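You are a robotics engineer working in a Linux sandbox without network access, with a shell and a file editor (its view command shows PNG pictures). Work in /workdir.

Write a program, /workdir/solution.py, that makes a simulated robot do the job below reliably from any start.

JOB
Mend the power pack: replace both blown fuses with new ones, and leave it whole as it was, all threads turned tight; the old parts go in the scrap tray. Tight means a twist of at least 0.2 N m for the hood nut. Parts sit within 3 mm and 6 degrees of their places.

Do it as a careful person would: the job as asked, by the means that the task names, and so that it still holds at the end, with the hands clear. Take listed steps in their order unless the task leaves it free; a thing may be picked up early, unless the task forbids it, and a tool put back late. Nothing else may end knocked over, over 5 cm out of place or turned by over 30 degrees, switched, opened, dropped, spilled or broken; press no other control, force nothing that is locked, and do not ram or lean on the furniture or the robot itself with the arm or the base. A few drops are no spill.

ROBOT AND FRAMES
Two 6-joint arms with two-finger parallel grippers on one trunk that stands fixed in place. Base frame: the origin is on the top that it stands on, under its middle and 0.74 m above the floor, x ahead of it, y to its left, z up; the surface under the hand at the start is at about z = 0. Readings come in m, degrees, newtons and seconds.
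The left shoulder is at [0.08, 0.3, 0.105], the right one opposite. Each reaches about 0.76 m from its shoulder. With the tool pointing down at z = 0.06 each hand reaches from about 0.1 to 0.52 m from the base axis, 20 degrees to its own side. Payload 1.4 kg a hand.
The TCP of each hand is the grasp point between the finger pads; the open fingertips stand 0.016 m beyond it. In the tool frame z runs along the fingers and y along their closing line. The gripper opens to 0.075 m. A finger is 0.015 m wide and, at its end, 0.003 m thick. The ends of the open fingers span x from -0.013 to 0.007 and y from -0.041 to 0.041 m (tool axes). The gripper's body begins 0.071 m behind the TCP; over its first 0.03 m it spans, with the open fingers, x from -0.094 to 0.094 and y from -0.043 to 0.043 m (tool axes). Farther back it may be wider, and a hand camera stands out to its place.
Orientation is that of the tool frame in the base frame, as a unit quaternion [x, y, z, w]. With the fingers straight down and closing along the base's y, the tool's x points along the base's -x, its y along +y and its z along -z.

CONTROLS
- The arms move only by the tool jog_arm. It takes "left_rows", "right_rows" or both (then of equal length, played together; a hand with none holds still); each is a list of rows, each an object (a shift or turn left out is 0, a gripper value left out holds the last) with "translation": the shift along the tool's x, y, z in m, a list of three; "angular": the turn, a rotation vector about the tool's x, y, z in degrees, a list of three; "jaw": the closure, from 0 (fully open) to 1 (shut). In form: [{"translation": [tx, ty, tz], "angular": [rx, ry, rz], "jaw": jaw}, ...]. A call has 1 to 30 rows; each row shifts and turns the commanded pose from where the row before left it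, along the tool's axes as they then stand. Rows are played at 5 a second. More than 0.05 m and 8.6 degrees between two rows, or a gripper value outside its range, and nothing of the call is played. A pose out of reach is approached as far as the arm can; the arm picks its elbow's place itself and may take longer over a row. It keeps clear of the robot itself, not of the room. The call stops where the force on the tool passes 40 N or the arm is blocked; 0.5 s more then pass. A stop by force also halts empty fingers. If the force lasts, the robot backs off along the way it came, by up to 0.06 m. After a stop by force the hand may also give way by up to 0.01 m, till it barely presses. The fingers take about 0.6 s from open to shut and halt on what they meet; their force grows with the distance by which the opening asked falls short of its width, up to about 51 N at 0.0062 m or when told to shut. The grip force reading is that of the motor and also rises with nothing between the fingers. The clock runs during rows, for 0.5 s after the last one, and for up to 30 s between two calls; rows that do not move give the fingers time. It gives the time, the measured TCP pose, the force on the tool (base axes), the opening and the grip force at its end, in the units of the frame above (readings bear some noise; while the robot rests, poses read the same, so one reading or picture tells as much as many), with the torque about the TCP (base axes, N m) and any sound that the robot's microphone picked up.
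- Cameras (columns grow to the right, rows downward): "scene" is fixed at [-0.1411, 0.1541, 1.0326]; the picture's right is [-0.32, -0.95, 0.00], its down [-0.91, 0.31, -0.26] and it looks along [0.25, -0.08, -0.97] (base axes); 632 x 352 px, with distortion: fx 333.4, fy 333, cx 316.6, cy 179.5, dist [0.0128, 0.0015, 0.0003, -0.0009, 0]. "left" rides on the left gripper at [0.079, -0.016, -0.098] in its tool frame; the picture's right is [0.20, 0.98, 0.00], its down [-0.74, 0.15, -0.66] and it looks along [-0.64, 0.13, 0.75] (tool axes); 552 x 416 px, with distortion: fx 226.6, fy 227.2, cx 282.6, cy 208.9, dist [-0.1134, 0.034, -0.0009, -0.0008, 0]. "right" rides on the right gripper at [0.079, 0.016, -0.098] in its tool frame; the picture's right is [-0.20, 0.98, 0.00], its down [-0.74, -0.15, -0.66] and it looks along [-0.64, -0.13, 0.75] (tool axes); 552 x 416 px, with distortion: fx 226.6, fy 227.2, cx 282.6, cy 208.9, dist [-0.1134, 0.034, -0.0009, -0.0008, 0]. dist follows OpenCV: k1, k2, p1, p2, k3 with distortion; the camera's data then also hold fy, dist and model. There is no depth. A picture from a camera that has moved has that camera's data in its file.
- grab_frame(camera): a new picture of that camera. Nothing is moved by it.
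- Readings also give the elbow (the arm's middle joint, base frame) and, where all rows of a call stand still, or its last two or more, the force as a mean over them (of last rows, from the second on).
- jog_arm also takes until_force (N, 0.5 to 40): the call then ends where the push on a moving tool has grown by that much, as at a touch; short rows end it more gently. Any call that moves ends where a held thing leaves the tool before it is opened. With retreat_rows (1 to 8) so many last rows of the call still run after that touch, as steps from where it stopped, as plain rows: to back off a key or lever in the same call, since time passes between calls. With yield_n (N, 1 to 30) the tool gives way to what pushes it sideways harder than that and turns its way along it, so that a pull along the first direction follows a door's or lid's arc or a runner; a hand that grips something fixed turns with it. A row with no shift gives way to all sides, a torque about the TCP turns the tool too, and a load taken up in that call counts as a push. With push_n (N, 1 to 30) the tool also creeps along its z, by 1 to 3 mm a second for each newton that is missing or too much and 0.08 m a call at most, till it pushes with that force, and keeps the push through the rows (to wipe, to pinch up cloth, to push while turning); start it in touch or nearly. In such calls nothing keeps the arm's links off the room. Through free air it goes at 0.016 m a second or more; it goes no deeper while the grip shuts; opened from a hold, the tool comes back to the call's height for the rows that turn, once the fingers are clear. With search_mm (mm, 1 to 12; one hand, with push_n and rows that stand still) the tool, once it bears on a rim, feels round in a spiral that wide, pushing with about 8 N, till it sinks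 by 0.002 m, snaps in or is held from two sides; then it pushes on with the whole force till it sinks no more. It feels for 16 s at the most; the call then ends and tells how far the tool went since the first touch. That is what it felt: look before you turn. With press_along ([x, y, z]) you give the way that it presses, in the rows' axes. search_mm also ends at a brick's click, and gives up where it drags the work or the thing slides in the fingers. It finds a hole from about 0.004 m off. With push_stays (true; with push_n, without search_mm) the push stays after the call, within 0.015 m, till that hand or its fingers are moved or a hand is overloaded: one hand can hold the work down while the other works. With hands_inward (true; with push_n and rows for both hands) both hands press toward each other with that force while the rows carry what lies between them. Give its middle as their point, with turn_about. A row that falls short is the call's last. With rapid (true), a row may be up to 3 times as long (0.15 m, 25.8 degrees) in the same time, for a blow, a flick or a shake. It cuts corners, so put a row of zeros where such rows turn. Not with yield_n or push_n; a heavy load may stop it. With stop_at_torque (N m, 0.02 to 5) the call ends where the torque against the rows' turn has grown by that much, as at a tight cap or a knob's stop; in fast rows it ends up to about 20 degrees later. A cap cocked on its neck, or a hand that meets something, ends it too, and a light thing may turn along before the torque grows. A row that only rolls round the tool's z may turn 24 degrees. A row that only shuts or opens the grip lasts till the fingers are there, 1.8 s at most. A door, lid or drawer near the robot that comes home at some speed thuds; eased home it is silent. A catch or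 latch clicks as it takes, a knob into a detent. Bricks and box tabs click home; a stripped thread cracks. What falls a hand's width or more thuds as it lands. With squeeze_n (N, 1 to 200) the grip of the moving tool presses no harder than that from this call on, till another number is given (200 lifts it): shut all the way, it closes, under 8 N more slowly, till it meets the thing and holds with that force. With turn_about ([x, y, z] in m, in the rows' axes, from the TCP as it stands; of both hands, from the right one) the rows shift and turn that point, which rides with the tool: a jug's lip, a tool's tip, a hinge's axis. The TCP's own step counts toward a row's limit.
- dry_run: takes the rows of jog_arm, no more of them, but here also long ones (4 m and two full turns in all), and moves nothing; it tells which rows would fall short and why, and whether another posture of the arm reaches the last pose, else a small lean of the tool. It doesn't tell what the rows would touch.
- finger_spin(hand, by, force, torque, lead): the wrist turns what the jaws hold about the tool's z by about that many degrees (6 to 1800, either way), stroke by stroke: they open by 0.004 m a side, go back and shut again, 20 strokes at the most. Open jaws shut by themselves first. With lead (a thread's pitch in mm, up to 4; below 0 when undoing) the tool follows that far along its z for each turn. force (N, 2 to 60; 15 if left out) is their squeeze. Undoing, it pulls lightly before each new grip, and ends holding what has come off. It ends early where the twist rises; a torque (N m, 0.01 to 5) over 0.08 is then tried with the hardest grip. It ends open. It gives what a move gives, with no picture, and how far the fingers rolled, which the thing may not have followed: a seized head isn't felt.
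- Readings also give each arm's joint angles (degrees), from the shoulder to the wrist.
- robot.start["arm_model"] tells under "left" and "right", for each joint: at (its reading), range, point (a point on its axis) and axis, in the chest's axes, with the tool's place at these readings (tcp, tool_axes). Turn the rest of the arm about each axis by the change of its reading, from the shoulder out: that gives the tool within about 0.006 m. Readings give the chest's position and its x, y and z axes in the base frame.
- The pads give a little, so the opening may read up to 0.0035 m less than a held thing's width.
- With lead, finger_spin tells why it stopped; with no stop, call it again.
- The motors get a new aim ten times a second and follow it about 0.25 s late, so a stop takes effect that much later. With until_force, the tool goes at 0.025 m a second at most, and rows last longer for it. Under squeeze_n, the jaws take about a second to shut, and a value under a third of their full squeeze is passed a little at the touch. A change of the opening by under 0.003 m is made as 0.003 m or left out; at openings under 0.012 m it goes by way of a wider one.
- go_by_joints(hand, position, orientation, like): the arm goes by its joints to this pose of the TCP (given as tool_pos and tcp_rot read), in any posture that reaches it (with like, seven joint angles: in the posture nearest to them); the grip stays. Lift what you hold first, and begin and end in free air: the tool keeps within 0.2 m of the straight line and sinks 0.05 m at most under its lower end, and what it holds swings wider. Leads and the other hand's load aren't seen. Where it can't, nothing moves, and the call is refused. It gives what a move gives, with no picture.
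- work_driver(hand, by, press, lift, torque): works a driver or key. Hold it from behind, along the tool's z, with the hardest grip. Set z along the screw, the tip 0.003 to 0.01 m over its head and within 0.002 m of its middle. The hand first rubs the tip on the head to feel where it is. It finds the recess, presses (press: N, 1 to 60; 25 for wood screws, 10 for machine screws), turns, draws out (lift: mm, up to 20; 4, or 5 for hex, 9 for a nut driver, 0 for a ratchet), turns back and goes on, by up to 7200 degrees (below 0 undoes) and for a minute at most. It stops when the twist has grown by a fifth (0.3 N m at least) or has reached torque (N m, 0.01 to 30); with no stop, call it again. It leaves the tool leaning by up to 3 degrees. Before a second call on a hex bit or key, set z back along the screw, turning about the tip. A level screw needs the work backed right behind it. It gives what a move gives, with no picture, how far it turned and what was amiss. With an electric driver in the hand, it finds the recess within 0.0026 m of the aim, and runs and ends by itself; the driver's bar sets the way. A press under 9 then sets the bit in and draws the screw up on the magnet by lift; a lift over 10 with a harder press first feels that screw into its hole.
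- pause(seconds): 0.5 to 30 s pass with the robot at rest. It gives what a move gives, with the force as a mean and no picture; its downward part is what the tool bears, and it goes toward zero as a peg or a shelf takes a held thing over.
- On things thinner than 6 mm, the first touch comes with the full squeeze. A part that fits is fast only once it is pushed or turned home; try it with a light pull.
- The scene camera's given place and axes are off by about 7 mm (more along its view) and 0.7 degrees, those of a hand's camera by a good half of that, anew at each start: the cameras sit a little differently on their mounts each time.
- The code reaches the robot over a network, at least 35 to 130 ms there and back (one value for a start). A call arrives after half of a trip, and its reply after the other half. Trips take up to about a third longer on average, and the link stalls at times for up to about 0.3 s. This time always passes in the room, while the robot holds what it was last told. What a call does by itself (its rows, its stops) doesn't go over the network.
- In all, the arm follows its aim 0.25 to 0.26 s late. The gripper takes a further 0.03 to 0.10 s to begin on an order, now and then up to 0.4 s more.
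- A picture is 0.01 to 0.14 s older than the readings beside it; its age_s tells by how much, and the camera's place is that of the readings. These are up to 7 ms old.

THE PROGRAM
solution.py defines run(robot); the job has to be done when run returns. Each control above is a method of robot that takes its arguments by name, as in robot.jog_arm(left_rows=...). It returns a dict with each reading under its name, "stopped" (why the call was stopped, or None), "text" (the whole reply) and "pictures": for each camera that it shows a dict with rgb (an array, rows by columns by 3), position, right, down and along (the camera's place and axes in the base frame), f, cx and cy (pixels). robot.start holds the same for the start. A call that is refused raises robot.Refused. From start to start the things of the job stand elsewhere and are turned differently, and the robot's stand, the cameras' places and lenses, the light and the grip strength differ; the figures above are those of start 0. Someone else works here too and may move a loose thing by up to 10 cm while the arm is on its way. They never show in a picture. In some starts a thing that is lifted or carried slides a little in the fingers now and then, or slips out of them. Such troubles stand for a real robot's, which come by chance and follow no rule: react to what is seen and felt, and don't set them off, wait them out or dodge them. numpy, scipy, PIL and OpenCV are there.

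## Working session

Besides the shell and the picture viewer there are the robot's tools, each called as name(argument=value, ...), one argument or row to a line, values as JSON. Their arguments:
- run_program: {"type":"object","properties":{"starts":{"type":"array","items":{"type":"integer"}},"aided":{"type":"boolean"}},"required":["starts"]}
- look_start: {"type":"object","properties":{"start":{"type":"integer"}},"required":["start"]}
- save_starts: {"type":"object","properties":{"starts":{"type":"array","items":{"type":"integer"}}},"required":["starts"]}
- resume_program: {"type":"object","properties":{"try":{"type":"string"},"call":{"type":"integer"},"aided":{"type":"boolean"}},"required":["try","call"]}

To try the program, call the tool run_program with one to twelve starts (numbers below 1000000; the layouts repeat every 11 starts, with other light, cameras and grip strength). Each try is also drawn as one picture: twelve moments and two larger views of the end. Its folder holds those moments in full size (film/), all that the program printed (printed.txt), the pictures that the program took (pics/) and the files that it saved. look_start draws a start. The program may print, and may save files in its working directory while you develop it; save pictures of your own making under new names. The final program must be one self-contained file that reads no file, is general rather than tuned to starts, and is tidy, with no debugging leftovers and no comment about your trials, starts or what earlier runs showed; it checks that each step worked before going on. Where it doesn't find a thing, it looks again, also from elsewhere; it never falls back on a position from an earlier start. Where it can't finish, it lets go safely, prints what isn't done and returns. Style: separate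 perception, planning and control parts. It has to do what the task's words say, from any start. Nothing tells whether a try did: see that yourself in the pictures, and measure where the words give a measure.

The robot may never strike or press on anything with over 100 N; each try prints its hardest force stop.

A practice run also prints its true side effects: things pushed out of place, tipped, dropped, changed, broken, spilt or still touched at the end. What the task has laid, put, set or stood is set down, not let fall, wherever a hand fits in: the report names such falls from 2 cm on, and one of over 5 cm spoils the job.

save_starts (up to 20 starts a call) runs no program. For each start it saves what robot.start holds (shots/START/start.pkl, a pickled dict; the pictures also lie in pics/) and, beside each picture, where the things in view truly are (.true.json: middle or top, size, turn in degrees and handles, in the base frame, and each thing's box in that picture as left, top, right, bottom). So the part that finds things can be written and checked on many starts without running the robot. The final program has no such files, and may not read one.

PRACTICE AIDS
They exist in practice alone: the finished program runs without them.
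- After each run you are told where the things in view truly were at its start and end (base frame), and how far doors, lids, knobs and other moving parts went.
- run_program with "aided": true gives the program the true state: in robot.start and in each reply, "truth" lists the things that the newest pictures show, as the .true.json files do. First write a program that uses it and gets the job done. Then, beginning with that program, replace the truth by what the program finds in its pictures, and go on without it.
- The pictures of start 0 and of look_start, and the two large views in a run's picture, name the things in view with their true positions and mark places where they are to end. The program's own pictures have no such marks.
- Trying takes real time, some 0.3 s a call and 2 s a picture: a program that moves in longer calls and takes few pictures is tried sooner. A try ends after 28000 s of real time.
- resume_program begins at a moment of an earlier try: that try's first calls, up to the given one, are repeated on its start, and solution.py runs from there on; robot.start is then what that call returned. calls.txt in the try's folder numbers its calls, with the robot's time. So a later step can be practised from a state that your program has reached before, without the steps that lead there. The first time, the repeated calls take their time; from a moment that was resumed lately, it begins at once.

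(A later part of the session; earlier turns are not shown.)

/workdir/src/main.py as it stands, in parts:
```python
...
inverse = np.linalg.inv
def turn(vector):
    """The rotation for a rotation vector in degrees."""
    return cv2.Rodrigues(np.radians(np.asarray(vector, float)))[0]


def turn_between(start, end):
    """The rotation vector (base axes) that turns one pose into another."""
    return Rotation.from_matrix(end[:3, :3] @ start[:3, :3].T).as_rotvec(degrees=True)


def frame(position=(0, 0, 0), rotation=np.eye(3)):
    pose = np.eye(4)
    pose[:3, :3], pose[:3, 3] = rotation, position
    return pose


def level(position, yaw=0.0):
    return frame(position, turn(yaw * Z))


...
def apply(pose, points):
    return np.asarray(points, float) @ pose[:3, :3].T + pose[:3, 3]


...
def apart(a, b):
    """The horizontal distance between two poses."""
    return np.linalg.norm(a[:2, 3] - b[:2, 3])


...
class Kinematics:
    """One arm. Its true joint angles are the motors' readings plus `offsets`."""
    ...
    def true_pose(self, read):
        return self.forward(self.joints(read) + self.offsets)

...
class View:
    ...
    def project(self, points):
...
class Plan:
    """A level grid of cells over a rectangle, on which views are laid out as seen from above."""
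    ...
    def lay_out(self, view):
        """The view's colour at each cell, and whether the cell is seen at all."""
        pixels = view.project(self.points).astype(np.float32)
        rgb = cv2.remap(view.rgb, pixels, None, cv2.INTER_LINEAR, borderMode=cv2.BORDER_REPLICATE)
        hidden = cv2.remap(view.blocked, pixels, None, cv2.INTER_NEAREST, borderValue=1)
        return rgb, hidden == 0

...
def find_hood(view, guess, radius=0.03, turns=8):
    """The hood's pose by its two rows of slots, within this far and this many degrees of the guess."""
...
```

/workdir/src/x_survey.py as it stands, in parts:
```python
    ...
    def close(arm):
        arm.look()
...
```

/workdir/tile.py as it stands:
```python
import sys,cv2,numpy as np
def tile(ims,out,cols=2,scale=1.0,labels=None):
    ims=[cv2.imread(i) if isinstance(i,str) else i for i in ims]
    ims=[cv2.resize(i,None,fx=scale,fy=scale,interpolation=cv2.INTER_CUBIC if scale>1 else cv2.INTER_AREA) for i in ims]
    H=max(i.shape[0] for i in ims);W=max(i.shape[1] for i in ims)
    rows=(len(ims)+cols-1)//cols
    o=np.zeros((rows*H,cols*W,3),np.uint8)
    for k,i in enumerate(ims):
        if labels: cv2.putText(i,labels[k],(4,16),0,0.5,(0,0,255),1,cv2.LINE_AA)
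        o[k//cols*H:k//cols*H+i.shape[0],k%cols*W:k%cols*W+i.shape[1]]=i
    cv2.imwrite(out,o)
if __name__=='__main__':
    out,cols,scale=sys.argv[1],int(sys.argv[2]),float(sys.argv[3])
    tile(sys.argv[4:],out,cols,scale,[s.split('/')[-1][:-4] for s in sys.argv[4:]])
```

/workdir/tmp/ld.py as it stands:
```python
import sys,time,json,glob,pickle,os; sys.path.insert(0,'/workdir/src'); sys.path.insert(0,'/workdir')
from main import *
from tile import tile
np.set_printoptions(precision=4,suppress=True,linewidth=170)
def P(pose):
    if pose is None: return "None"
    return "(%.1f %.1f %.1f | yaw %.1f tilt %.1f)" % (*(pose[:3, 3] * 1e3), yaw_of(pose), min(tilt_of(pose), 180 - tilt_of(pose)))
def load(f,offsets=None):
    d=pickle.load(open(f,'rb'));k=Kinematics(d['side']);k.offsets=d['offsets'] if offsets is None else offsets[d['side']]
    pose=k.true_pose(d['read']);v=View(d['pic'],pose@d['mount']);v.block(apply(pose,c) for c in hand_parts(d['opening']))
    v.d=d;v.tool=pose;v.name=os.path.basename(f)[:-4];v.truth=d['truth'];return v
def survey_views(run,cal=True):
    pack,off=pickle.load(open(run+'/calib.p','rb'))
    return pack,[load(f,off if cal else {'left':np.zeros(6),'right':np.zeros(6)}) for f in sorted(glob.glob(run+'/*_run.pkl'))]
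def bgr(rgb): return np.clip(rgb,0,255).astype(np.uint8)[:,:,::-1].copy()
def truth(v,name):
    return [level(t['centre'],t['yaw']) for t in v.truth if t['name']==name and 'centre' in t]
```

run_program(
  starts=[11,12,13,14,15,16,17,18,19,20,21],
  aided=true,
)

```text
start 11: the program ran to its end; ended at 80 s after 83 calls; force stops 0; side effects: none; picture: runs/029_start11/film.png
truly, at the start (base frame, m): power pack hood middle [0.135, -0.06, 0.082], turned -90.0 degrees; new fuse middle [0.0, 0.119, 0.005], turned -70.0 degrees; new fuse middle [0.125, -0.19, 0.005], turned 124.0 degrees; hood nut middle [0.135, 0.012, 0.097], turned -90.0 degrees; hood nut middle [0.135, -0.132, 0.097], turned -90.0 degrees; scrap tray top [0.19, 0.155, 0.004], turned -90.0 degrees; scrap tray middle [0.19, 0.155, 0.011], turned -90.0 degrees; power pack leaflet middle [0.43, -0.016, 0.133], turned -107.0 degrees; nail brush middle [0.46, 0.62, 0.137], turned -10.0 degrees; power pack chassis middle [0.135, -0.06, 0.051], turned -90.0 degrees; safety goggles middle [0.3, 0.66, 0.157], turned -75.0 degrees; fuse rest middle [0.065, 0.145, 0.011], turned -90.0 degrees; cross screwdriver middle [0.62, 0.64, 0.135], turned -70.0 degrees
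truly, at the end (base frame, m): power pack hood middle [0.135, -0.06, 0.082], turned -90.0 degrees; new fuse middle [0.0, 0.119, 0.005], turned -70.0 degrees; new fuse middle [0.125, -0.19, 0.005], turned 124.0 degrees; hood nut middle [0.135, 0.012, 0.097], turned -90.0 degrees; hood nut middle [0.135, -0.132, 0.097], turned -90.0 degrees; scrap tray top [0.19, 0.155, 0.004], turned -90.0 degrees; fuse rest middle [0.065, 0.145, 0.011], turned -90.0 degrees; scrap tray middle [0.19, 0.155, 0.011], turned -90.0 degrees; power pack chassis middle [0.135, -0.06, 0.051], turned -90.0 degrees; power pack leaflet middle [0.43, -0.016, 0.133], turned -107.0 degrees

start 12: the program ran to its end; ended at 86 s after 72 calls; force stops 0; side effects: none; picture: runs/029_start12/film.png
truly, at the start (base frame, m): power pack hood middle [0.135, -0.06, 0.082], turned -90.0 degrees; new fuse middle [0.013, 0.094, 0.015], turned 46.0 degrees; new fuse middle [0.114, 0.076, 0.005], turned -61.0 degrees; hood nut middle [0.135, 0.012, 0.097], turned -90.0 degrees; hood nut middle [0.135, -0.132, 0.097], turned -90.0 degrees; scrap tray top [0.19, 0.155, 0.004], turned -90.0 degrees; scrap tray middle [0.19, 0.155, 0.011], turned -90.0 degrees; nail brush middle [0.46, 0.62, 0.137], turned -10.0 degrees; power pack leaflet middle [0.4, -0.181, 0.133], turned -105.0 degrees; safety goggles middle [0.3, 0.66, 0.157], turned -75.0 degrees; cross screwdriver middle [0.62, 0.64, 0.135], turned -70.0 degrees; power pack chassis middle [0.135, -0.06, 0.051], turned -90.0 degrees; fuse rest middle [0.025, 0.108, 0.011], turned -120.0 degrees
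truly, at the end (base frame, m): power pack hood middle [0.135, -0.06, 0.082], turned -90.0 degrees; new fuse middle [0.013, 0.094, 0.015], turned 46.0 degrees; new fuse middle [0.114, 0.076, 0.005], turned -61.0 degrees; hood nut middle [0.135, 0.012, 0.097], turned -90.0 degrees; hood nut middle [0.135, -0.132, 0.097], turned -90.0 degrees; scrap tray top [0.19, 0.155, 0.004], turned -90.0 degrees; power pack leaflet middle [0.4, -0.181, 0.133], turned -105.0 degrees; scrap tray middle [0.19, 0.155, 0.011], turned -90.0 degrees; safety goggles middle [0.3, 0.66, 0.157], turned -75.0 degrees; nail brush middle [0.46, 0.62, 0.137], turned -10.0 degrees; power pack chassis middle [0.135, -0.06, 0.051], turned -90.0 degrees; fuse rest middle [0.025, 0.108, 0.011], turned -120.0 degrees

start 13: the program ran to its end; ended at 79 s after 72 calls; force stops 0; side effects: none; picture: runs/029_start13/film.png
truly, at the start (base frame, m): power pack hood middle [0.135, -0.06, 0.082], turned -90.0 degrees; new fuse middle [0.126, 0.053, 0.005], turned 0.0 degrees; new fuse middle [0.265, -0.063, 0.005], turned -125.0 degrees; hood nut middle [0.135, 0.012, 0.097], turned -90.0 degrees; hood nut middle [0.135, -0.132, 0.097], turned -90.0 degrees; scrap tray top [0.19, 0.155, 0.004], turned -90.0 degrees; power pack leaflet middle [0.451, -0.097, 0.133], turned -89.0 degrees; scrap tray middle [0.19, 0.155, 0.011], turned -90.0 degrees; power pack chassis middle [0.135, -0.06, 0.051], turned -90.0 degrees; nail brush middle [0.46, 0.62, 0.137], turned -10.0 degrees; safety goggles middle [0.3, 0.66, 0.157], turned -75.0 degrees; fuse rest middle [0.065, 0.145, 0.011], turned -90.0 degrees; cross screwdriver middle [0.62, 0.64, 0.135], turned -70.0 degrees
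truly, at the end (base frame, m): power pack hood middle [0.135, -0.06, 0.082], turned -90.0 degrees; new fuse middle [0.126, 0.053, 0.005], turned 0.0 degrees; new fuse middle [0.265, -0.063, 0.005], turned -125.0 degrees; hood nut middle [0.135, 0.012, 0.097], turned -90.0 degrees; hood nut middle [0.135, -0.132, 0.097], turned -90.0 degrees; scrap tray top [0.19, 0.155, 0.004], turned -90.0 degrees; scrap tray middle [0.19, 0.155, 0.011], turned -90.0 degrees; safety goggles middle [0.3, 0.66, 0.157], turned -75.0 degrees; fuse rest middle [0.065, 0.145, 0.011], turned -90.0 degrees; power pack leaflet middle [0.451, -0.097, 0.133], turned -89.0 degrees; nail brush middle [0.46, 0.62, 0.137], turned -10.0 degrees; power pack chassis middle [0.135, -0.06, 0.051], turned -90.0 degrees

start 14: the program ran to its end; ended at 79 s after 72 calls; force stops 0; side effects: none; picture: runs/029_start14/film.png
truly, at the start (base frame, m): power pack hood middle [0.135, -0.06, 0.082], turned -90.0 degrees; new fuse middle [0.245, -0.027, 0.005], turned -121.0 degrees; new fuse middle [-0.022, 0.178, 0.005], turned -136.0 degrees; hood nut middle [0.135, 0.012, 0.097], turned -90.0 degrees; hood nut middle [0.135, -0.132, 0.097], turned -90.0 degrees; scrap tray top [0.19, 0.155, 0.004], turned -90.0 degrees; power pack leaflet middle [0.449, -0.09, 0.133], turned -85.0 degrees; scrap tray middle [0.19, 0.155, 0.011], turned -90.0 degrees; power pack chassis middle [0.135, -0.06, 0.051], turned -90.0 degrees; nail brush middle [0.46, 0.62, 0.137], turned -10.0 degrees; safety goggles middle [0.3, 0.66, 0.157], turned -75.0 degrees; fuse rest middle [0.065, 0.145, 0.011], turned -90.0 degrees; cross screwdriver middle [0.62, 0.64, 0.135], turned -70.0 degrees
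truly, at the end (base frame, m): power pack hood middle [0.135, -0.06, 0.082], turned -90.0 degrees; new fuse middle [0.245, -0.027, 0.005], turned -121.0 degrees; new fuse middle [-0.022, 0.178, 0.005], turned -136.0 degrees; hood nut middle [0.135, 0.012, 0.097], turned -90.0 degrees; hood nut middle [0.135, -0.132, 0.097], turned -90.0 degrees; scrap tray top [0.19, 0.155, 0.004], turned -90.0 degrees; scrap tray middle [0.19, 0.155, 0.011], turned -90.0 degrees; safety goggles middle [0.3, 0.66, 0.157], turned -75.0 degrees; fuse rest middle [0.065, 0.145, 0.011], turned -90.0 degrees; power pack leaflet middle [0.449, -0.09, 0.133], turned -85.0 degrees; power pack chassis middle [0.135, -0.06, 0.051], turned -90.0 degrees

start 15: the program ran to its end; ended at 84 s after 74 calls; force stops 0; side effects: none; picture: runs/029_start15/film.png
truly, at the start (base frame, m): power pack hood middle [0.135, -0.06, 0.082], turned -90.0 degrees; new fuse middle [0.218, 0.065, 0.005], turned -172.0 degrees; new fuse middle [0.039, -0.117, 0.005], turned -156.0 degrees; hood nut middle [0.135, 0.012, 0.097], turned -90.0 degrees; hood nut middle [0.135, -0.132, 0.097], turned -90.0 degrees; scrap tray top [0.19, 0.155, 0.004], turned -90.0 degrees; scrap tray middle [0.19, 0.155, 0.011], turned -90.0 degrees; nail brush middle [0.46, 0.62, 0.137], turned -10.0 degrees; power pack leaflet middle [0.411, -0.056, 0.133], turned -98.0 degrees; fuse rest middle [0.065, 0.145, 0.011], turned -90.0 degrees; safety goggles middle [0.3, 0.66, 0.157], turned -75.0 degrees; cross screwdriver middle [0.62, 0.64, 0.135], turned -70.0 degrees; power pack chassis middle [0.135, -0.06, 0.051], turned -90.0 degrees
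truly, at the end (base frame, m): power pack hood middle [0.135, -0.06, 0.082], turned -90.0 degrees; new fuse middle [0.218, 0.065, 0.005], turned -172.0 degrees; new fuse middle [0.039, -0.117, 0.005], turned -156.0 degrees; hood nut middle [0.135, 0.012, 0.097], turned -90.0 degrees; hood nut middle [0.135, -0.132, 0.097], turned -90.0 degrees; scrap tray top [0.19, 0.155, 0.004], turned -90.0 degrees; scrap tray middle [0.19, 0.155, 0.011], turned -90.0 degrees; safety goggles middle [0.3, 0.66, 0.157], turned -75.0 degrees; fuse rest middle [0.065, 0.145, 0.011], turned -90.0 degrees; power pack leaflet middle [0.411, -0.056, 0.133], turned -98.0 degrees; power pack chassis middle [0.135, -0.06, 0.051], turned -90.0 degrees; nail brush middle [0.46, 0.62, 0.137], turned -10.0 degrees

start 16: the program ran to its end; ended at 86 s after 73 calls; force stops 0; side effects: none; picture: runs/029_start16/film.png
truly, at the start (base frame, m): power pack hood middle [0.135, -0.06, 0.082], turned -90.0 degrees; new fuse middle [0.105, 0.092, 0.005], turned 162.0 degrees; new fuse middle [-0.012, 0.201, 0.005], turned 103.0 degrees; hood nut middle [0.135, 0.012, 0.097], turned -90.0 degrees; scrap tray top [0.19, 0.155, 0.004], turned -90.0 degrees; power pack leaflet middle [0.433, -0.06, 0.133], turned -75.0 degrees; scrap tray middle [0.19, 0.155, 0.011], turned -90.0 degrees; power pack chassis middle [0.135, -0.06, 0.051], turned -90.0 degrees; nail brush middle [0.46, 0.62, 0.137], turned -10.0 degrees; fuse rest middle [0.065, 0.145, 0.011], turned -90.0 degrees; cross screwdriver middle [0.62, 0.64, 0.135], turned -70.0 degrees
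truly, at the end (base frame, m): power pack hood middle [0.135, -0.06, 0.082], turned -90.0 degrees; new fuse middle [0.105, 0.092, 0.005], turned 162.0 degrees; new fuse middle [-0.012, 0.201, 0.005], turned 103.0 degrees; hood nut middle [0.135, 0.012, 0.097], turned -90.0 degrees; scrap tray top [0.19, 0.155, 0.004], turned -90.0 degrees; scrap tray middle [0.19, 0.155, 0.011], turned -90.0 degrees; fuse rest middle [0.065, 0.145, 0.011], turned -90.0 degrees; power pack chassis middle [0.135, -0.06, 0.051], turned -90.0 degrees; power pack leaflet middle [0.433, -0.06, 0.133], turned -75.0 degrees

start 17: the program ran to its end; ended at 81 s after 72 calls; force stops 0; side effects: none; picture: runs/029_start17/film.png
truly, at the start (base frame, m): power pack hood middle [0.135, -0.06, 0.082], turned -90.0 degrees; new fuse middle [0.0, 0.2, 0.005], turned 114.0 degrees; new fuse middle [0.1, 0.066, 0.005], turned 141.0 degrees; hood nut middle [0.135, 0.012, 0.097], turned -90.0 degrees; hood nut middle [0.135, -0.132, 0.097], turned -90.0 degrees; scrap tray top [0.19, 0.155, 0.004], turned -90.0 degrees; scrap tray middle [0.19, 0.155, 0.011], turned -90.0 degrees; power pack leaflet middle [0.454, -0.019, 0.133], turned -76.0 degrees; nail brush middle [0.46, 0.62, 0.137], turned -10.0 degrees; power pack chassis middle [0.135, -0.06, 0.051], turned -90.0 degrees; fuse rest middle [0.065, 0.145, 0.011], turned -90.0 degrees; cross screwdriver middle [0.62, 0.64, 0.135], turned -70.0 degrees
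truly, at the end (base frame, m): power pack hood middle [0.135, -0.06, 0.082], turned -90.0 degrees; new fuse middle [0.0, 0.2, 0.005], turned 114.0 degrees; new fuse middle [0.1, 0.066, 0.005], turned 141.0 degrees; hood nut middle [0.135, 0.012, 0.097], turned -90.0 degrees; hood nut middle [0.135, -0.132, 0.097], turned -90.0 degrees; scrap tray top [0.19, 0.155, 0.004], turned -90.0 degrees; scrap tray middle [0.19, 0.155, 0.011], turned -90.0 degrees; fuse rest middle [0.065, 0.145, 0.011], turned -90.0 degrees; power pack chassis middle [0.135, -0.06, 0.051], turned -90.0 degrees; power pack leaflet middle [0.454, -0.019, 0.133], turned -76.0 degrees

start 18: the program ran to its end; ended at 82 s after 72 calls; force stops 0; side effects: none; picture: runs/029_start18/film.png
truly, at the start (base frame, m): power pack hood middle [0.135, -0.06, 0.082], turned -90.0 degrees; new fuse middle [0.255, -0.035, 0.005], turned 23.0 degrees; new fuse middle [0.092, 0.106, 0.005], turned 86.0 degrees; hood nut middle [0.135, 0.012, 0.097], turned -90.0 degrees; hood nut middle [0.135, -0.132, 0.097], turned -90.0 degrees; scrap tray top [0.19, 0.155, 0.004], turned -90.0 degrees; power pack leaflet middle [0.428, -0.133, 0.133], turned -81.0 degrees; scrap tray middle [0.19, 0.155, 0.011], turned -90.0 degrees; power pack chassis middle [0.135, -0.06, 0.051], turned -90.0 degrees; nail brush middle [0.46, 0.62, 0.137], turned -10.0 degrees; safety goggles middle [0.3, 0.66, 0.157], turned -75.0 degrees; fuse rest middle [0.056, 0.157, 0.011], turned -88.0 degrees; cross screwdriver middle [0.62, 0.64, 0.135], turned -70.0 degrees
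truly, at the end (base frame, m): power pack hood middle [0.135, -0.06, 0.082], turned -90.0 degrees; new fuse middle [0.255, -0.035, 0.005], turned 23.0 degrees; new fuse middle [0.015, 0.097, 0.005], turned 80.0 degrees; hood nut middle [0.135, 0.012, 0.097], turned -90.0 degrees; hood nut middle [0.135, -0.132, 0.097], turned -90.0 degrees; scrap tray top [0.19, 0.155, 0.004], turned -90.0 degrees; scrap tray middle [0.19, 0.155, 0.011], turned -90.0 degrees; power pack leaflet middle [0.428, -0.133, 0.133], turned -81.0 degrees; safety goggles middle [0.3, 0.66, 0.157], turned -75.0 degrees; fuse rest middle [0.056, 0.157, 0.011], turned -88.0 degrees; power pack chassis middle [0.135, -0.06, 0.051], turned -90.0 degrees

start 19: the program ran to its end; ended at 76 s after 72 calls; force stops 0; side effects: none; picture: runs/029_start19/film.png
truly, at the start (base frame, m): power pack hood middle [0.135, -0.06, 0.082], turned -90.0 degrees; new fuse middle [0.249, -0.067, 0.005], turned 140.0 degrees; new fuse middle [-0.037, 0.131, 0.005], turned -71.0 degrees; hood nut middle [0.135, 0.012, 0.097], turned -90.0 degrees; hood nut middle [0.135, -0.132, 0.097], turned -90.0 degrees; scrap tray top [0.19, 0.155, 0.004], turned -90.0 degrees; scrap tray middle [0.19, 0.155, 0.011], turned -90.0 degrees; power pack leaflet middle [0.427, -0.035, 0.133], turned -89.0 degrees; power pack chassis middle [0.135, -0.06, 0.051], turned -90.0 degrees; nail brush middle [0.46, 0.62, 0.137], turned -10.0 degrees; safety goggles middle [0.3, 0.66, 0.157], turned -75.0 degrees; fuse rest middle [0.065, 0.145, 0.011], turned -90.0 degrees; cross screwdriver middle [0.62, 0.64, 0.135], turned -70.0 degrees
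truly, at the end (base frame, m): power pack hood middle [0.135, -0.06, 0.082], turned -90.0 degrees; new fuse middle [0.249, -0.067, 0.005], turned 140.0 degrees; new fuse middle [-0.037, 0.131, 0.005], turned -71.0 degrees; hood nut middle [0.135, 0.012, 0.097], turned -90.0 degrees; hood nut middle [0.135, -0.132, 0.097], turned -90.0 degrees; scrap tray top [0.19, 0.155, 0.004], turned -90.0 degrees; scrap tray middle [0.19, 0.155, 0.011], turned -90.0 degrees; safety goggles middle [0.3, 0.66, 0.157], turned -75.0 degrees; fuse rest middle [0.065, 0.145, 0.011], turned -90.0 degrees; power pack chassis middle [0.135, -0.06, 0.051], turned -90.0 degrees; power pack leaflet middle [0.427, -0.035, 0.133], turned -89.0 degrees

start 20: the program ran to its end; ended at 91 s after 74 calls; force stops 0; side effects: none; picture: runs/029_start20/film.png
truly, at the start (base frame, m): power pack hood middle [0.135, -0.06, 0.082], turned -90.0 degrees; new fuse middle [-0.024, 0.161, 0.005], turned 96.0 degrees; new fuse middle [-0.045, 0.121, 0.005], turned -61.0 degrees; hood nut middle [0.135, 0.012, 0.097], turned -90.0 degrees; hood nut middle [0.135, -0.132, 0.097], turned -90.0 degrees; scrap tray top [0.19, 0.155, 0.004], turned -90.0 degrees; power pack leaflet middle [0.416, -0.146, 0.133], turned -85.0 degrees; scrap tray middle [0.19, 0.155, 0.011], turned -90.0 degrees; power pack chassis middle [0.135, -0.06, 0.051], turned -90.0 degrees; nail brush middle [0.46, 0.62, 0.137], turned -10.0 degrees; fuse rest middle [0.063, 0.155, 0.011], turned -86.0 degrees; safety goggles middle [0.3, 0.66, 0.157], turned -75.0 degrees; cross screwdriver middle [0.62, 0.64, 0.135], turned -70.0 degrees
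truly, at the end (base frame, m): power pack hood middle [0.135, -0.06, 0.082], turned -90.0 degrees; new fuse middle [-0.024, 0.161, 0.005], turned 96.0 degrees; new fuse middle [-0.045, 0.121, 0.005], turned -61.0 degrees; hood nut middle [0.135, 0.012, 0.097], turned -90.0 degrees; hood nut middle [0.135, -0.132, 0.097], turned -90.0 degrees; scrap tray top [0.19, 0.155, 0.004], turned -90.0 degrees; scrap tray middle [0.19, 0.155, 0.011], turned -90.0 degrees; power pack leaflet middle [0.416, -0.146, 0.133], turned -85.0 degrees; safety goggles middle [0.3, 0.66, 0.157], turned -75.0 degrees; fuse rest middle [0.063, 0.155, 0.011], turned -86.0 degrees; nail brush middle [0.46, 0.62, 0.137], turned -10.0 degrees; power pack chassis middle [0.135, -0.06, 0.051], turned -90.0 degrees

start 21: the program ran to its end; ended at 71 s after 66 calls; force stops 0; side effects: none; picture: runs/029_start21/film.png
truly, at the start (base frame, m): power pack hood middle [0.135, -0.06, 0.082], turned -90.0 degrees; new fuse middle [0.09, 0.081, 0.005], turned 167.0 degrees; new fuse middle [-0.034, 0.08, 0.005], turned -161.0 degrees; hood nut middle [0.135, 0.012, 0.097], turned -90.0 degrees; hood nut middle [0.135, -0.132, 0.097], turned -90.0 degrees; scrap tray top [0.19, 0.155, 0.004], turned -90.0 degrees; power pack leaflet middle [0.375, -0.04, 0.133], turned -93.0 degrees; scrap tray middle [0.19, 0.155, 0.011], turned -90.0 degrees; nail brush middle [0.46, 0.62, 0.137], turned -10.0 degrees; power pack chassis middle [0.135, -0.06, 0.051], turned -90.0 degrees; safety goggles middle [0.3, 0.66, 0.157], turned -75.0 degrees; cross screwdriver middle [0.62, 0.64, 0.135], turned -70.0 degrees; fuse rest middle [-0.006, 0.159, 0.011], turned -104.0 degrees
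truly, at the end (base frame, m): power pack hood middle [0.135, -0.06, 0.082], turned -90.0 degrees; new fuse middle [0.09, 0.081, 0.005], turned 167.0 degrees; new fuse middle [-0.034, 0.08, 0.005], turned -161.0 degrees; hood nut middle [0.135, 0.012, 0.097], turned -90.0 degrees; hood nut middle [0.135, -0.132, 0.097], turned -90.0 degrees; scrap tray top [0.19, 0.155, 0.004], turned -90.0 degrees; scrap tray middle [0.19, 0.155, 0.011], turned -90.0 degrees; safety goggles middle [0.3, 0.66, 0.157], turned -75.0 degrees; power pack leaflet middle [0.375, -0.04, 0.133], turned -93.0 degrees; power pack chassis middle [0.135, -0.06, 0.051], turned -90.0 degrees; nail brush middle [0.46, 0.62, 0.137], turned -10.0 degrees; fuse rest middle [-0.006, 0.159, 0.011], turned -104.0 degrees
```

```bash
cd /workdir; for i in 11 12 13 14 15 16 17 18 19 20 21; do echo "== $i"; grep -h "go False\|back False\|dry:\|grasp\|find_hood -> None\|calibrate_joints" runs/029_start$i/log.txt | cut -c1-170 | sed 's/Grasp(width=//' | awk '{printf "%s\n", $0}' | sed -E 's/([0-9]\.[0-9]{3})[0-9]+/\1/g'; done | cut -c1-150
cat > tmp/t7.py <<'EOF'
from ld import *
ims=[]
for i in range(11,22):
    pack,vs=survey_views(f'/workdir/runs/029_start{i}')
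    pl=Plan((-0.12,-0.52),(0.45,0.52),0.0,0.002)
    st=[pl.lay_out(v) for v in vs]
    rgb=np.array([np.where(s[...,None],r,np.nan) for r,s in st])
    med=np.nanmedian(rgb,0)
    ims.append(bgr(np.nan_to_num(med)).transpose(1,0,2)[::-1,::-1].copy())
tile(ims,'/workdir/tmp/a.png',3,1.0,[str(i) for i in range(11,22)])
EOF
cd tmp; python3 t7.py 2>/dev/null
```

```text
== 11
   calibrate_joints -> (135.9 -57.5 0.0 | yaw -90.3 tilt 0.0) 0.12s
grasp 34.895 0.015 left 0.038, gap=0.005, yaw=270, lean=-10, roll=0.0)
back False
grasp 40.436 0.007 right 0.01, gap=0.007, yaw=180, lean=0, roll=0)
   dry: right hand would fall short: row 10 (row 10: the arm would meet the robot's body; short by 0.012 m and 3.0 degrees; no clear posture reaches t
   dry: right hand would fall short: row 9 (row 9: the arm would meet the robot's body; short by 0.012 m and 3.0 degrees; no clear posture reaches the
   dry: right hand would fall short: row 12 (row 12: the arm would meet the robot's body; short by 0.01 m and 2.0 degrees; no clear posture reaches th
   dry: right hand would fall short: row 11, 12 (row 11: the arm would meet the robot's body; short by 0.004 m and 0.0 degrees; no clear posture reach
   dry: right hand would fall short: row 10, 11 (row 10: the arm would meet the robot's body; short by 0.004 m and 0.0 degrees; no clear posture reach
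   dry: right hand would fall short: row 12, 13 (row 12: the arm would meet the robot's body; short by 0.004 m and 0.0 degrees; no clear posture reach
grasp 40.676 0.010 right 0.01, gap=0.004, yaw=180, lean=0, roll=0)
   dry: right hand would fall short: row 10 (row 10: the arm would meet the robot's body; short by 0.012 m and 3.0 degrees; no clear posture reaches t
   dry: right hand would fall short: row 9 (row 9: the arm would meet the robot's body; short by 0.012 m and 3.0 degrees; no clear posture reaches the
   dry: right hand would fall short: row 12 (row 12: the arm would meet the robot's body; short by 0.01 m and 2.0 degrees; no clear posture reaches th
   dry: right hand would fall short: row 11, 12 (row 11: the arm would meet the robot's body; short by 0.004 m and 0.0 degrees; no clear posture reach
   dry: right hand would fall short: row 10, 11 (row 10: the arm would meet the robot's body; short by 0.004 m and 0.0 degrees; no clear posture reach
   dry: right hand would fall short: row 12, 13 (row 12: the arm would meet the robot's body; short by 0.004 m and 0.0 degrees; no clear posture reach
grasp 55.035 0.009 right 0.01, gap=0.007, yaw=180, lean=-20, roll=-20)
== 12
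   calibrate_joints -> (143.0 -59.6 0.0 | yaw -89.4 tilt 0.0) 0.14s
grasp 75.734 0.005 right 0.038, gap=0.005, yaw=90, lean=0, roll=0.0)
grasp 24.837 0.010 right 0.01, gap=0.007, yaw=180, lean=0, roll=10)
== 13
   calibrate_joints -> (133.9 -57.5 0.0 | yaw -89.0 tilt 0.0) 0.16s
grasp 70.956 0.005 left 0.01, gap=0.007, yaw=0, lean=0, roll=-20)
grasp 2.767 0.020 right 0.01, gap=0.007, yaw=180, lean=0, roll=0)
== 14
   calibrate_joints -> (130.6 -57.9 0.0 | yaw -90.7 tilt 0.0) 0.16s
grasp 3.961 0.012 right 0.01, gap=0.007, yaw=180, lean=0, roll=0)
grasp 26.341 0.018 left 0.01, gap=0.007, yaw=0, lean=-20, roll=0)
== 15
   calibrate_joints -> (134.8 -60.7 0.0 | yaw -91.6 tilt 0.0) 0.18s
grasp 28.190 0.006 left 0.01, gap=0.007, yaw=180, lean=0, roll=0)
grasp 27.241 0.016 right 0.01, gap=0.007, yaw=0, lean=-10, roll=0)
== 16
   calibrate_joints -> (146.7 -57.3 0.0 | yaw -87.3 tilt 0.0) 0.19s
grasp 37.707 0.005 left 0.01, gap=0.007, yaw=0, lean=0, roll=0)
grasp 9.282 0.016 left 0.01, gap=0.007, yaw=180, lean=0, roll=10)
== 17
   calibrate_joints -> (135.7 -61.6 0.0 | yaw -91.6 tilt 0.0) 0.16s
grasp 44.774 0.004 left 0.01, gap=0.007, yaw=180, lean=0, roll=10)
grasp 31.041 0.009 right 0.01, gap=0.007, yaw=0, lean=0, roll=10)
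== 18
   calibrate_joints -> (127.5 -57.7 0.0 | yaw -90.2 tilt 0.0) 0.17s
grasp 24.693 0.009 right 0.01, gap=0.007, yaw=0, lean=0, roll=-10)
grasp 30.106 0.007 right 0.01, gap=0.007, yaw=0, lean=0, roll=0)
== 19
   calibrate_joints -> (131.9 -58.3 0.0 | yaw -91.2 tilt 0.0) 0.17s
grasp 5.752 0.013 right 0.01, gap=0.007, yaw=180, lean=0, roll=0)
grasp 28.578 0.032 left 0.01, gap=0.007, yaw=0, lean=20, roll=0)
== 20
   calibrate_joints -> (135.8 -60.2 0.0 | yaw -89.0 tilt 0.0) 0.15s
grasp 15.126 0.010 left 0.01, gap=0.007, yaw=180, lean=0, roll=10)
grasp 31.022 0.011 left 0.01, gap=0.007, yaw=180, lean=-10, roll=0)
== 21
   calibrate_joints -> (141.1 -58.3 0.0 | yaw -89.5 tilt 0.0) 0.16s
grasp 12.674 0.020 left 0.01, gap=0.007, yaw=0, lean=0, roll=10)
grasp 8.816 0.015 left 0.01, gap=0.007, yaw=0, lean=0, roll=10)
grasp 20.039 0.015 right 0.01, gap=0.007, yaw=180, lean=0, roll=-10)
grasp 20.529 0.015 right 0.01, gap=0.007, yaw=0, lean=0, roll=10)
```

View /workdir/tmp/a.png

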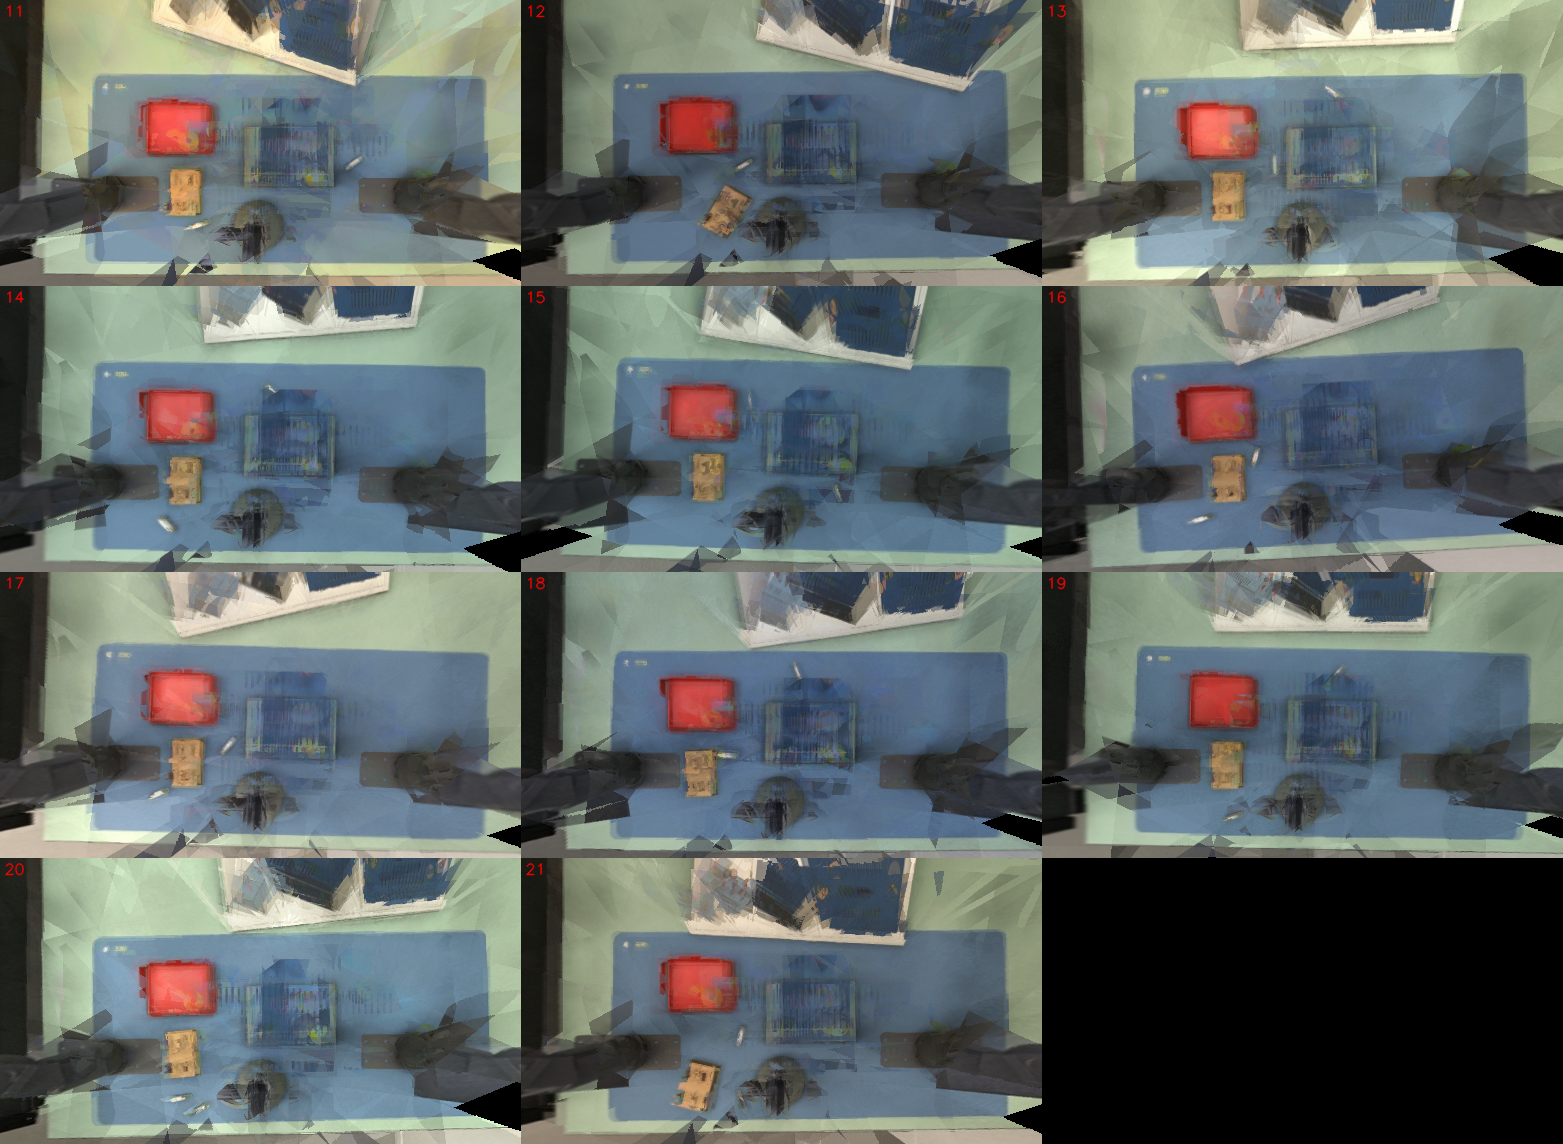

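```bash
cd /workdir; cat > tmp/t8.py <<'EOF'
from ld import *
out={}
TP=level((0.135,-0.06,0),-90)
for i in range(11,22):
    pack,vs=survey_views(f'/workdir/runs/029_start{i}')
    S=[]
    for n,v in enumerate(vs):
        h=find_hood(v,pack,0.015,4)
        S.append(None if h is None else (v.d['side'],v.d['read'],inverse(h)@v.tool))
    out[i]=S;print(i,''.join('x' if s else '.' for s in S))
pickle.dump(out,open('sight.p','wb'))
EOF
cd tmp; python3 t8.py; cat > t9.py <<'EOF'
from ld import *
out=pickle.load(open('sight.p','rb'));TP=level((0.135,-0.06,0),-90)
def cal(S,fix=False,mount=False,usual=(1,1,1,2,2,2),sp=0.001,sr=0.35):
    K={s:Kinematics(s) for s in ('left','right')};usual=np.tile(usual,2)
    def res(u):
        pl=TP if fix else level((*u[:2],0),u[2]);K['left'].offsets=u[3:9];K['right'].offsets=u[9:15]
        M={'left':frame(rotation=turn(u[15:18]*mount)),'right':frame(rotation=turn(u[18:21]*mount))}
        e=[u[3:15]/usual,u[15:]/0.4]
        for s,r,o in S:
            b,se=K[s].true_pose(r)@M[s],pl@o
            e+=[(b[:3,3]-se[:3,3])/sp,turn_between(se,b)/sr]
        return np.concatenate(e)
    r=least_squares(res,np.r_[0.135,-0.06,-90,np.zeros(18)],x_scale=[.01,.01]+[1]*19,loss='soft_l1')
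    return r.x,r.fun[18:].reshape(-1,6)
for i,S in out.items():
    A=[s for n,s in enumerate(S) if s and n%8>=5];B=[s for s in S if s]
    o=[]
    for kw,SS in (({},A),({},B),({'mount':True},B)):
        x,f=cal(SS,**kw);o.append('%5.1f %5.1f %5.1f rms %.2f %.2f'%(x[0]*1e3-135,x[1]*1e3+60,x[2]+90,f[:,:3].std(),f[:,3:].std()*.35))
    x,f=cal(B,fix=True,mount=True)
    print(i,*o,sep=' | ');print('      fixed rms %.2f %.2f'%(f[:,:3].std(),f[:,3:].std()*.35),x[3:].round(1))
EOF
python3 t9.py
```

```text
11 ....xxxx.xxxxxxx
12 ....xxxx..xxxxxx
13 ....xxxx.xxxxxxx
14 ....xxxx.xxxxxxx
15 ....xxxx..xxxxxx
16 ....xxxx..xxxxxx
17 .....xxx.xxxxxxx
18 ....xxxx.xxxxxxx
19 ....xxxx.xxxxxxx
20 ....xxxx..xxxxxx
21 ....xxxx..xxxxxx
11 |   0.9   2.6  -0.3 rms 0.46 0.15 |  -0.3   0.7  -0.5 rms 0.87 0.26 |  -0.3   0.7  -0.5 rms 0.86 0.25
      fixed rms 0.97 0.25 [ 0.6  1.  -0.1  0.2  1.5  0.3 -0.1  0.4  0.8  0.1 -0.6 -0.9 -0.   0.   0.  -0.2 -0.1 -0. ]
12 |   8.0   0.5   0.6 rms 0.30 0.12 |   6.1   0.1   0.6 rms 0.40 0.19 |   6.2   0.2   0.6 rms 0.41 0.15
      fixed rms 0.86 0.16 [ 0.7  0.3  0.1  0.1  1.5  1.6  3.3  0.2 -0.1 -1.2  2.3  3.   0.  -0.2 -0.  -0.1 -0.2  0.2]
13 |  -1.2   2.5   1.0 rms 0.33 0.13 |  -1.7   1.0   1.0 rms 0.51 0.18 |  -1.6   1.0   0.9 rms 0.51 0.14
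      fixed rms 0.82 0.14 [-0.6  1.1 -0.3  2.   2.  -2.   0.9  0.2 -0.1 -0.3  0.2 -1.1  0.1 -0.1  0.3  0.  -0.3  0. ]
14 |  -4.4   2.1  -0.7 rms 0.28 0.13 |  -5.6   1.5  -0.9 rms 0.56 0.17 |  -5.5   1.5  -0.9 rms 0.55 0.13
      fixed rms 1.61 0.15 [ 0.8  1.1 -0.4  0.5  3.6  0.8 -2.3  0.8 -0.   1.9 -1.2 -0.9  0.1 -0.   0.1 -0.2 -0.2 -0.2]
15 |  -0.1  -0.7  -1.6 rms 0.51 0.12 |  -1.9  -4.1  -1.6 rms 0.77 0.20 |  -1.8  -4.2  -1.7 rms 0.76 0.17
      fixed rms 1.43 0.17 [ 1.3  0.4 -0.1 -0.2  1.7  3.5 -0.1  1.1  0.2  1.3  2.9 -3.5  0.1 -0.  -0.   0.  -0.2 -0.3]
16 |  11.7   2.7   2.7 rms 0.57 0.12 |  13.6   3.7   2.9 rms 0.57 0.27 |  13.7   3.8   2.9 rms 0.54 0.26
      fixed rms 2.48 0.26 [-1.6  0.7  0.5  1.9 -0.5  0.5  6.3 -0.1 -0.6 -3.6  2.4  6.2  0.1 -0.1  0.3 -0.  -0.2  0.3]
17 |   0.6  -1.6  -1.6 rms 0.45 0.08 |   0.6  -1.6  -1.6 rms 0.80 0.25 |   0.8  -1.6  -1.6 rms 0.80 0.24
      fixed rms 1.26 0.24 [ 1.3 -0.2  0.9 -1.4  0.6  4.4 -0.6  0.9  0.3  1.1  0.5 -1.1 -0.  -0.  -0.1 -0.1 -0.1 -0.2]
18 |  -7.5   2.3  -0.2 rms 0.38 0.17 |  -8.8   0.3  -0.3 rms 0.70 0.22 |  -8.8   0.2  -0.3 rms 0.70 0.18
      fixed rms 1.84 0.18 [-0.8  1.3 -0.5  2.5  2.3  0.  -1.7  1.2 -0.1  1.6  0.3 -3.6  0.  -0.   0.2 -0.2 -0.3 -0.3]
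19 |  -3.0   1.7  -1.2 rms 0.49 0.07 |  -5.1   1.2  -1.4 rms 0.84 0.18 |  -5.0   1.2  -1.4 rms 0.82 0.16
      fixed rms 2.03 0.17 [ 0.6  0.6  0.3  0.7  2.   3.4 -1.9  0.2  0.3  2.3  1.8  3.  -0.  -0.1  0.   0.  -0.2 -0.2]
20 |   0.8  -0.1   1.0 rms 0.44 0.17 |  -1.0  -1.3   0.9 rms 0.54 0.20 |  -0.9  -1.2   0.9 rms 0.55 0.12
      fixed rms 0.79 0.12 [-1.4  0.6  0.5  2.  -0.1  0.8  1.9  0.6 -0.  -0.4  2.6  1.3  0.3 -0.2  0.3  0.1 -0.3  0.1]
21 |   6.1   1.7   0.5 rms 0.40 0.15 |   4.2   0.4   0.5 rms 0.54 0.17 |   4.3   0.3   0.5 rms 0.54 0.15
      fixed rms 0.77 0.15 [ 0.5  0.5 -0.2  0.6  2.   1.2  2.3  0.2  0.4 -1.2  1.1  2.1  0.   0.1  0.  -0.1 -0.1  0.1]
```

```bash
cd /workdir; cat >> tmp/ld.py <<'EOF'
TP=level((0.135,-0.06,0),-90)
def truth_in(v,name,pack): return [pack@inverse(TP)@t for t in truth(v,name)]
def crop(v,point,half=45,sc=4):
    u=v.project(np.asarray(point));M=np.array([[sc,0,-(u[0]-half)*sc],[0,sc,-(u[1]-half)*sc]])
    return cv2.warpAffine(bgr(v.rgb),M,(2*half*sc,2*half*sc),flags=cv2.INTER_CUBIC),M
def dots(im,M,px,col=(0,0,255)):
    for p in np.reshape(px,(-1,2)):
        q=M[:,:2]@p+M[:,2];cv2.circle(im,(int(round(q[0])),int(round(q[1]))),1,col,-1)
EOF
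cat > tmp/t10.py <<'EOF'
from ld import *
ims=[];nm=[]
for i in range(11,22):
    run=f'/workdir/runs/029_start{i}';pack,_=pickle.load(open(run+'/calib.p','rb'))
    for f in sorted(glob.glob(run+'/*close.pkl'))[1::2]:
        v=load(f);T=truth_in(v,'new fuse',pack)
        if not T: continue
        t=min(T,key=lambda t:apart(t,v.tool));im,M=crop(v,t[:3,3],36,4)
        dots(im,M,v.project(apply(t,[(-0.019,0,0),(0.019,0,0)])));ims.append(im);nm.append(f'{i} {v.name}')
tile(ims,'/workdir/tmp/a.png',6,0.9,nm)
EOF
cd tmp; python3 t10.py
```

```text
(no output)
```

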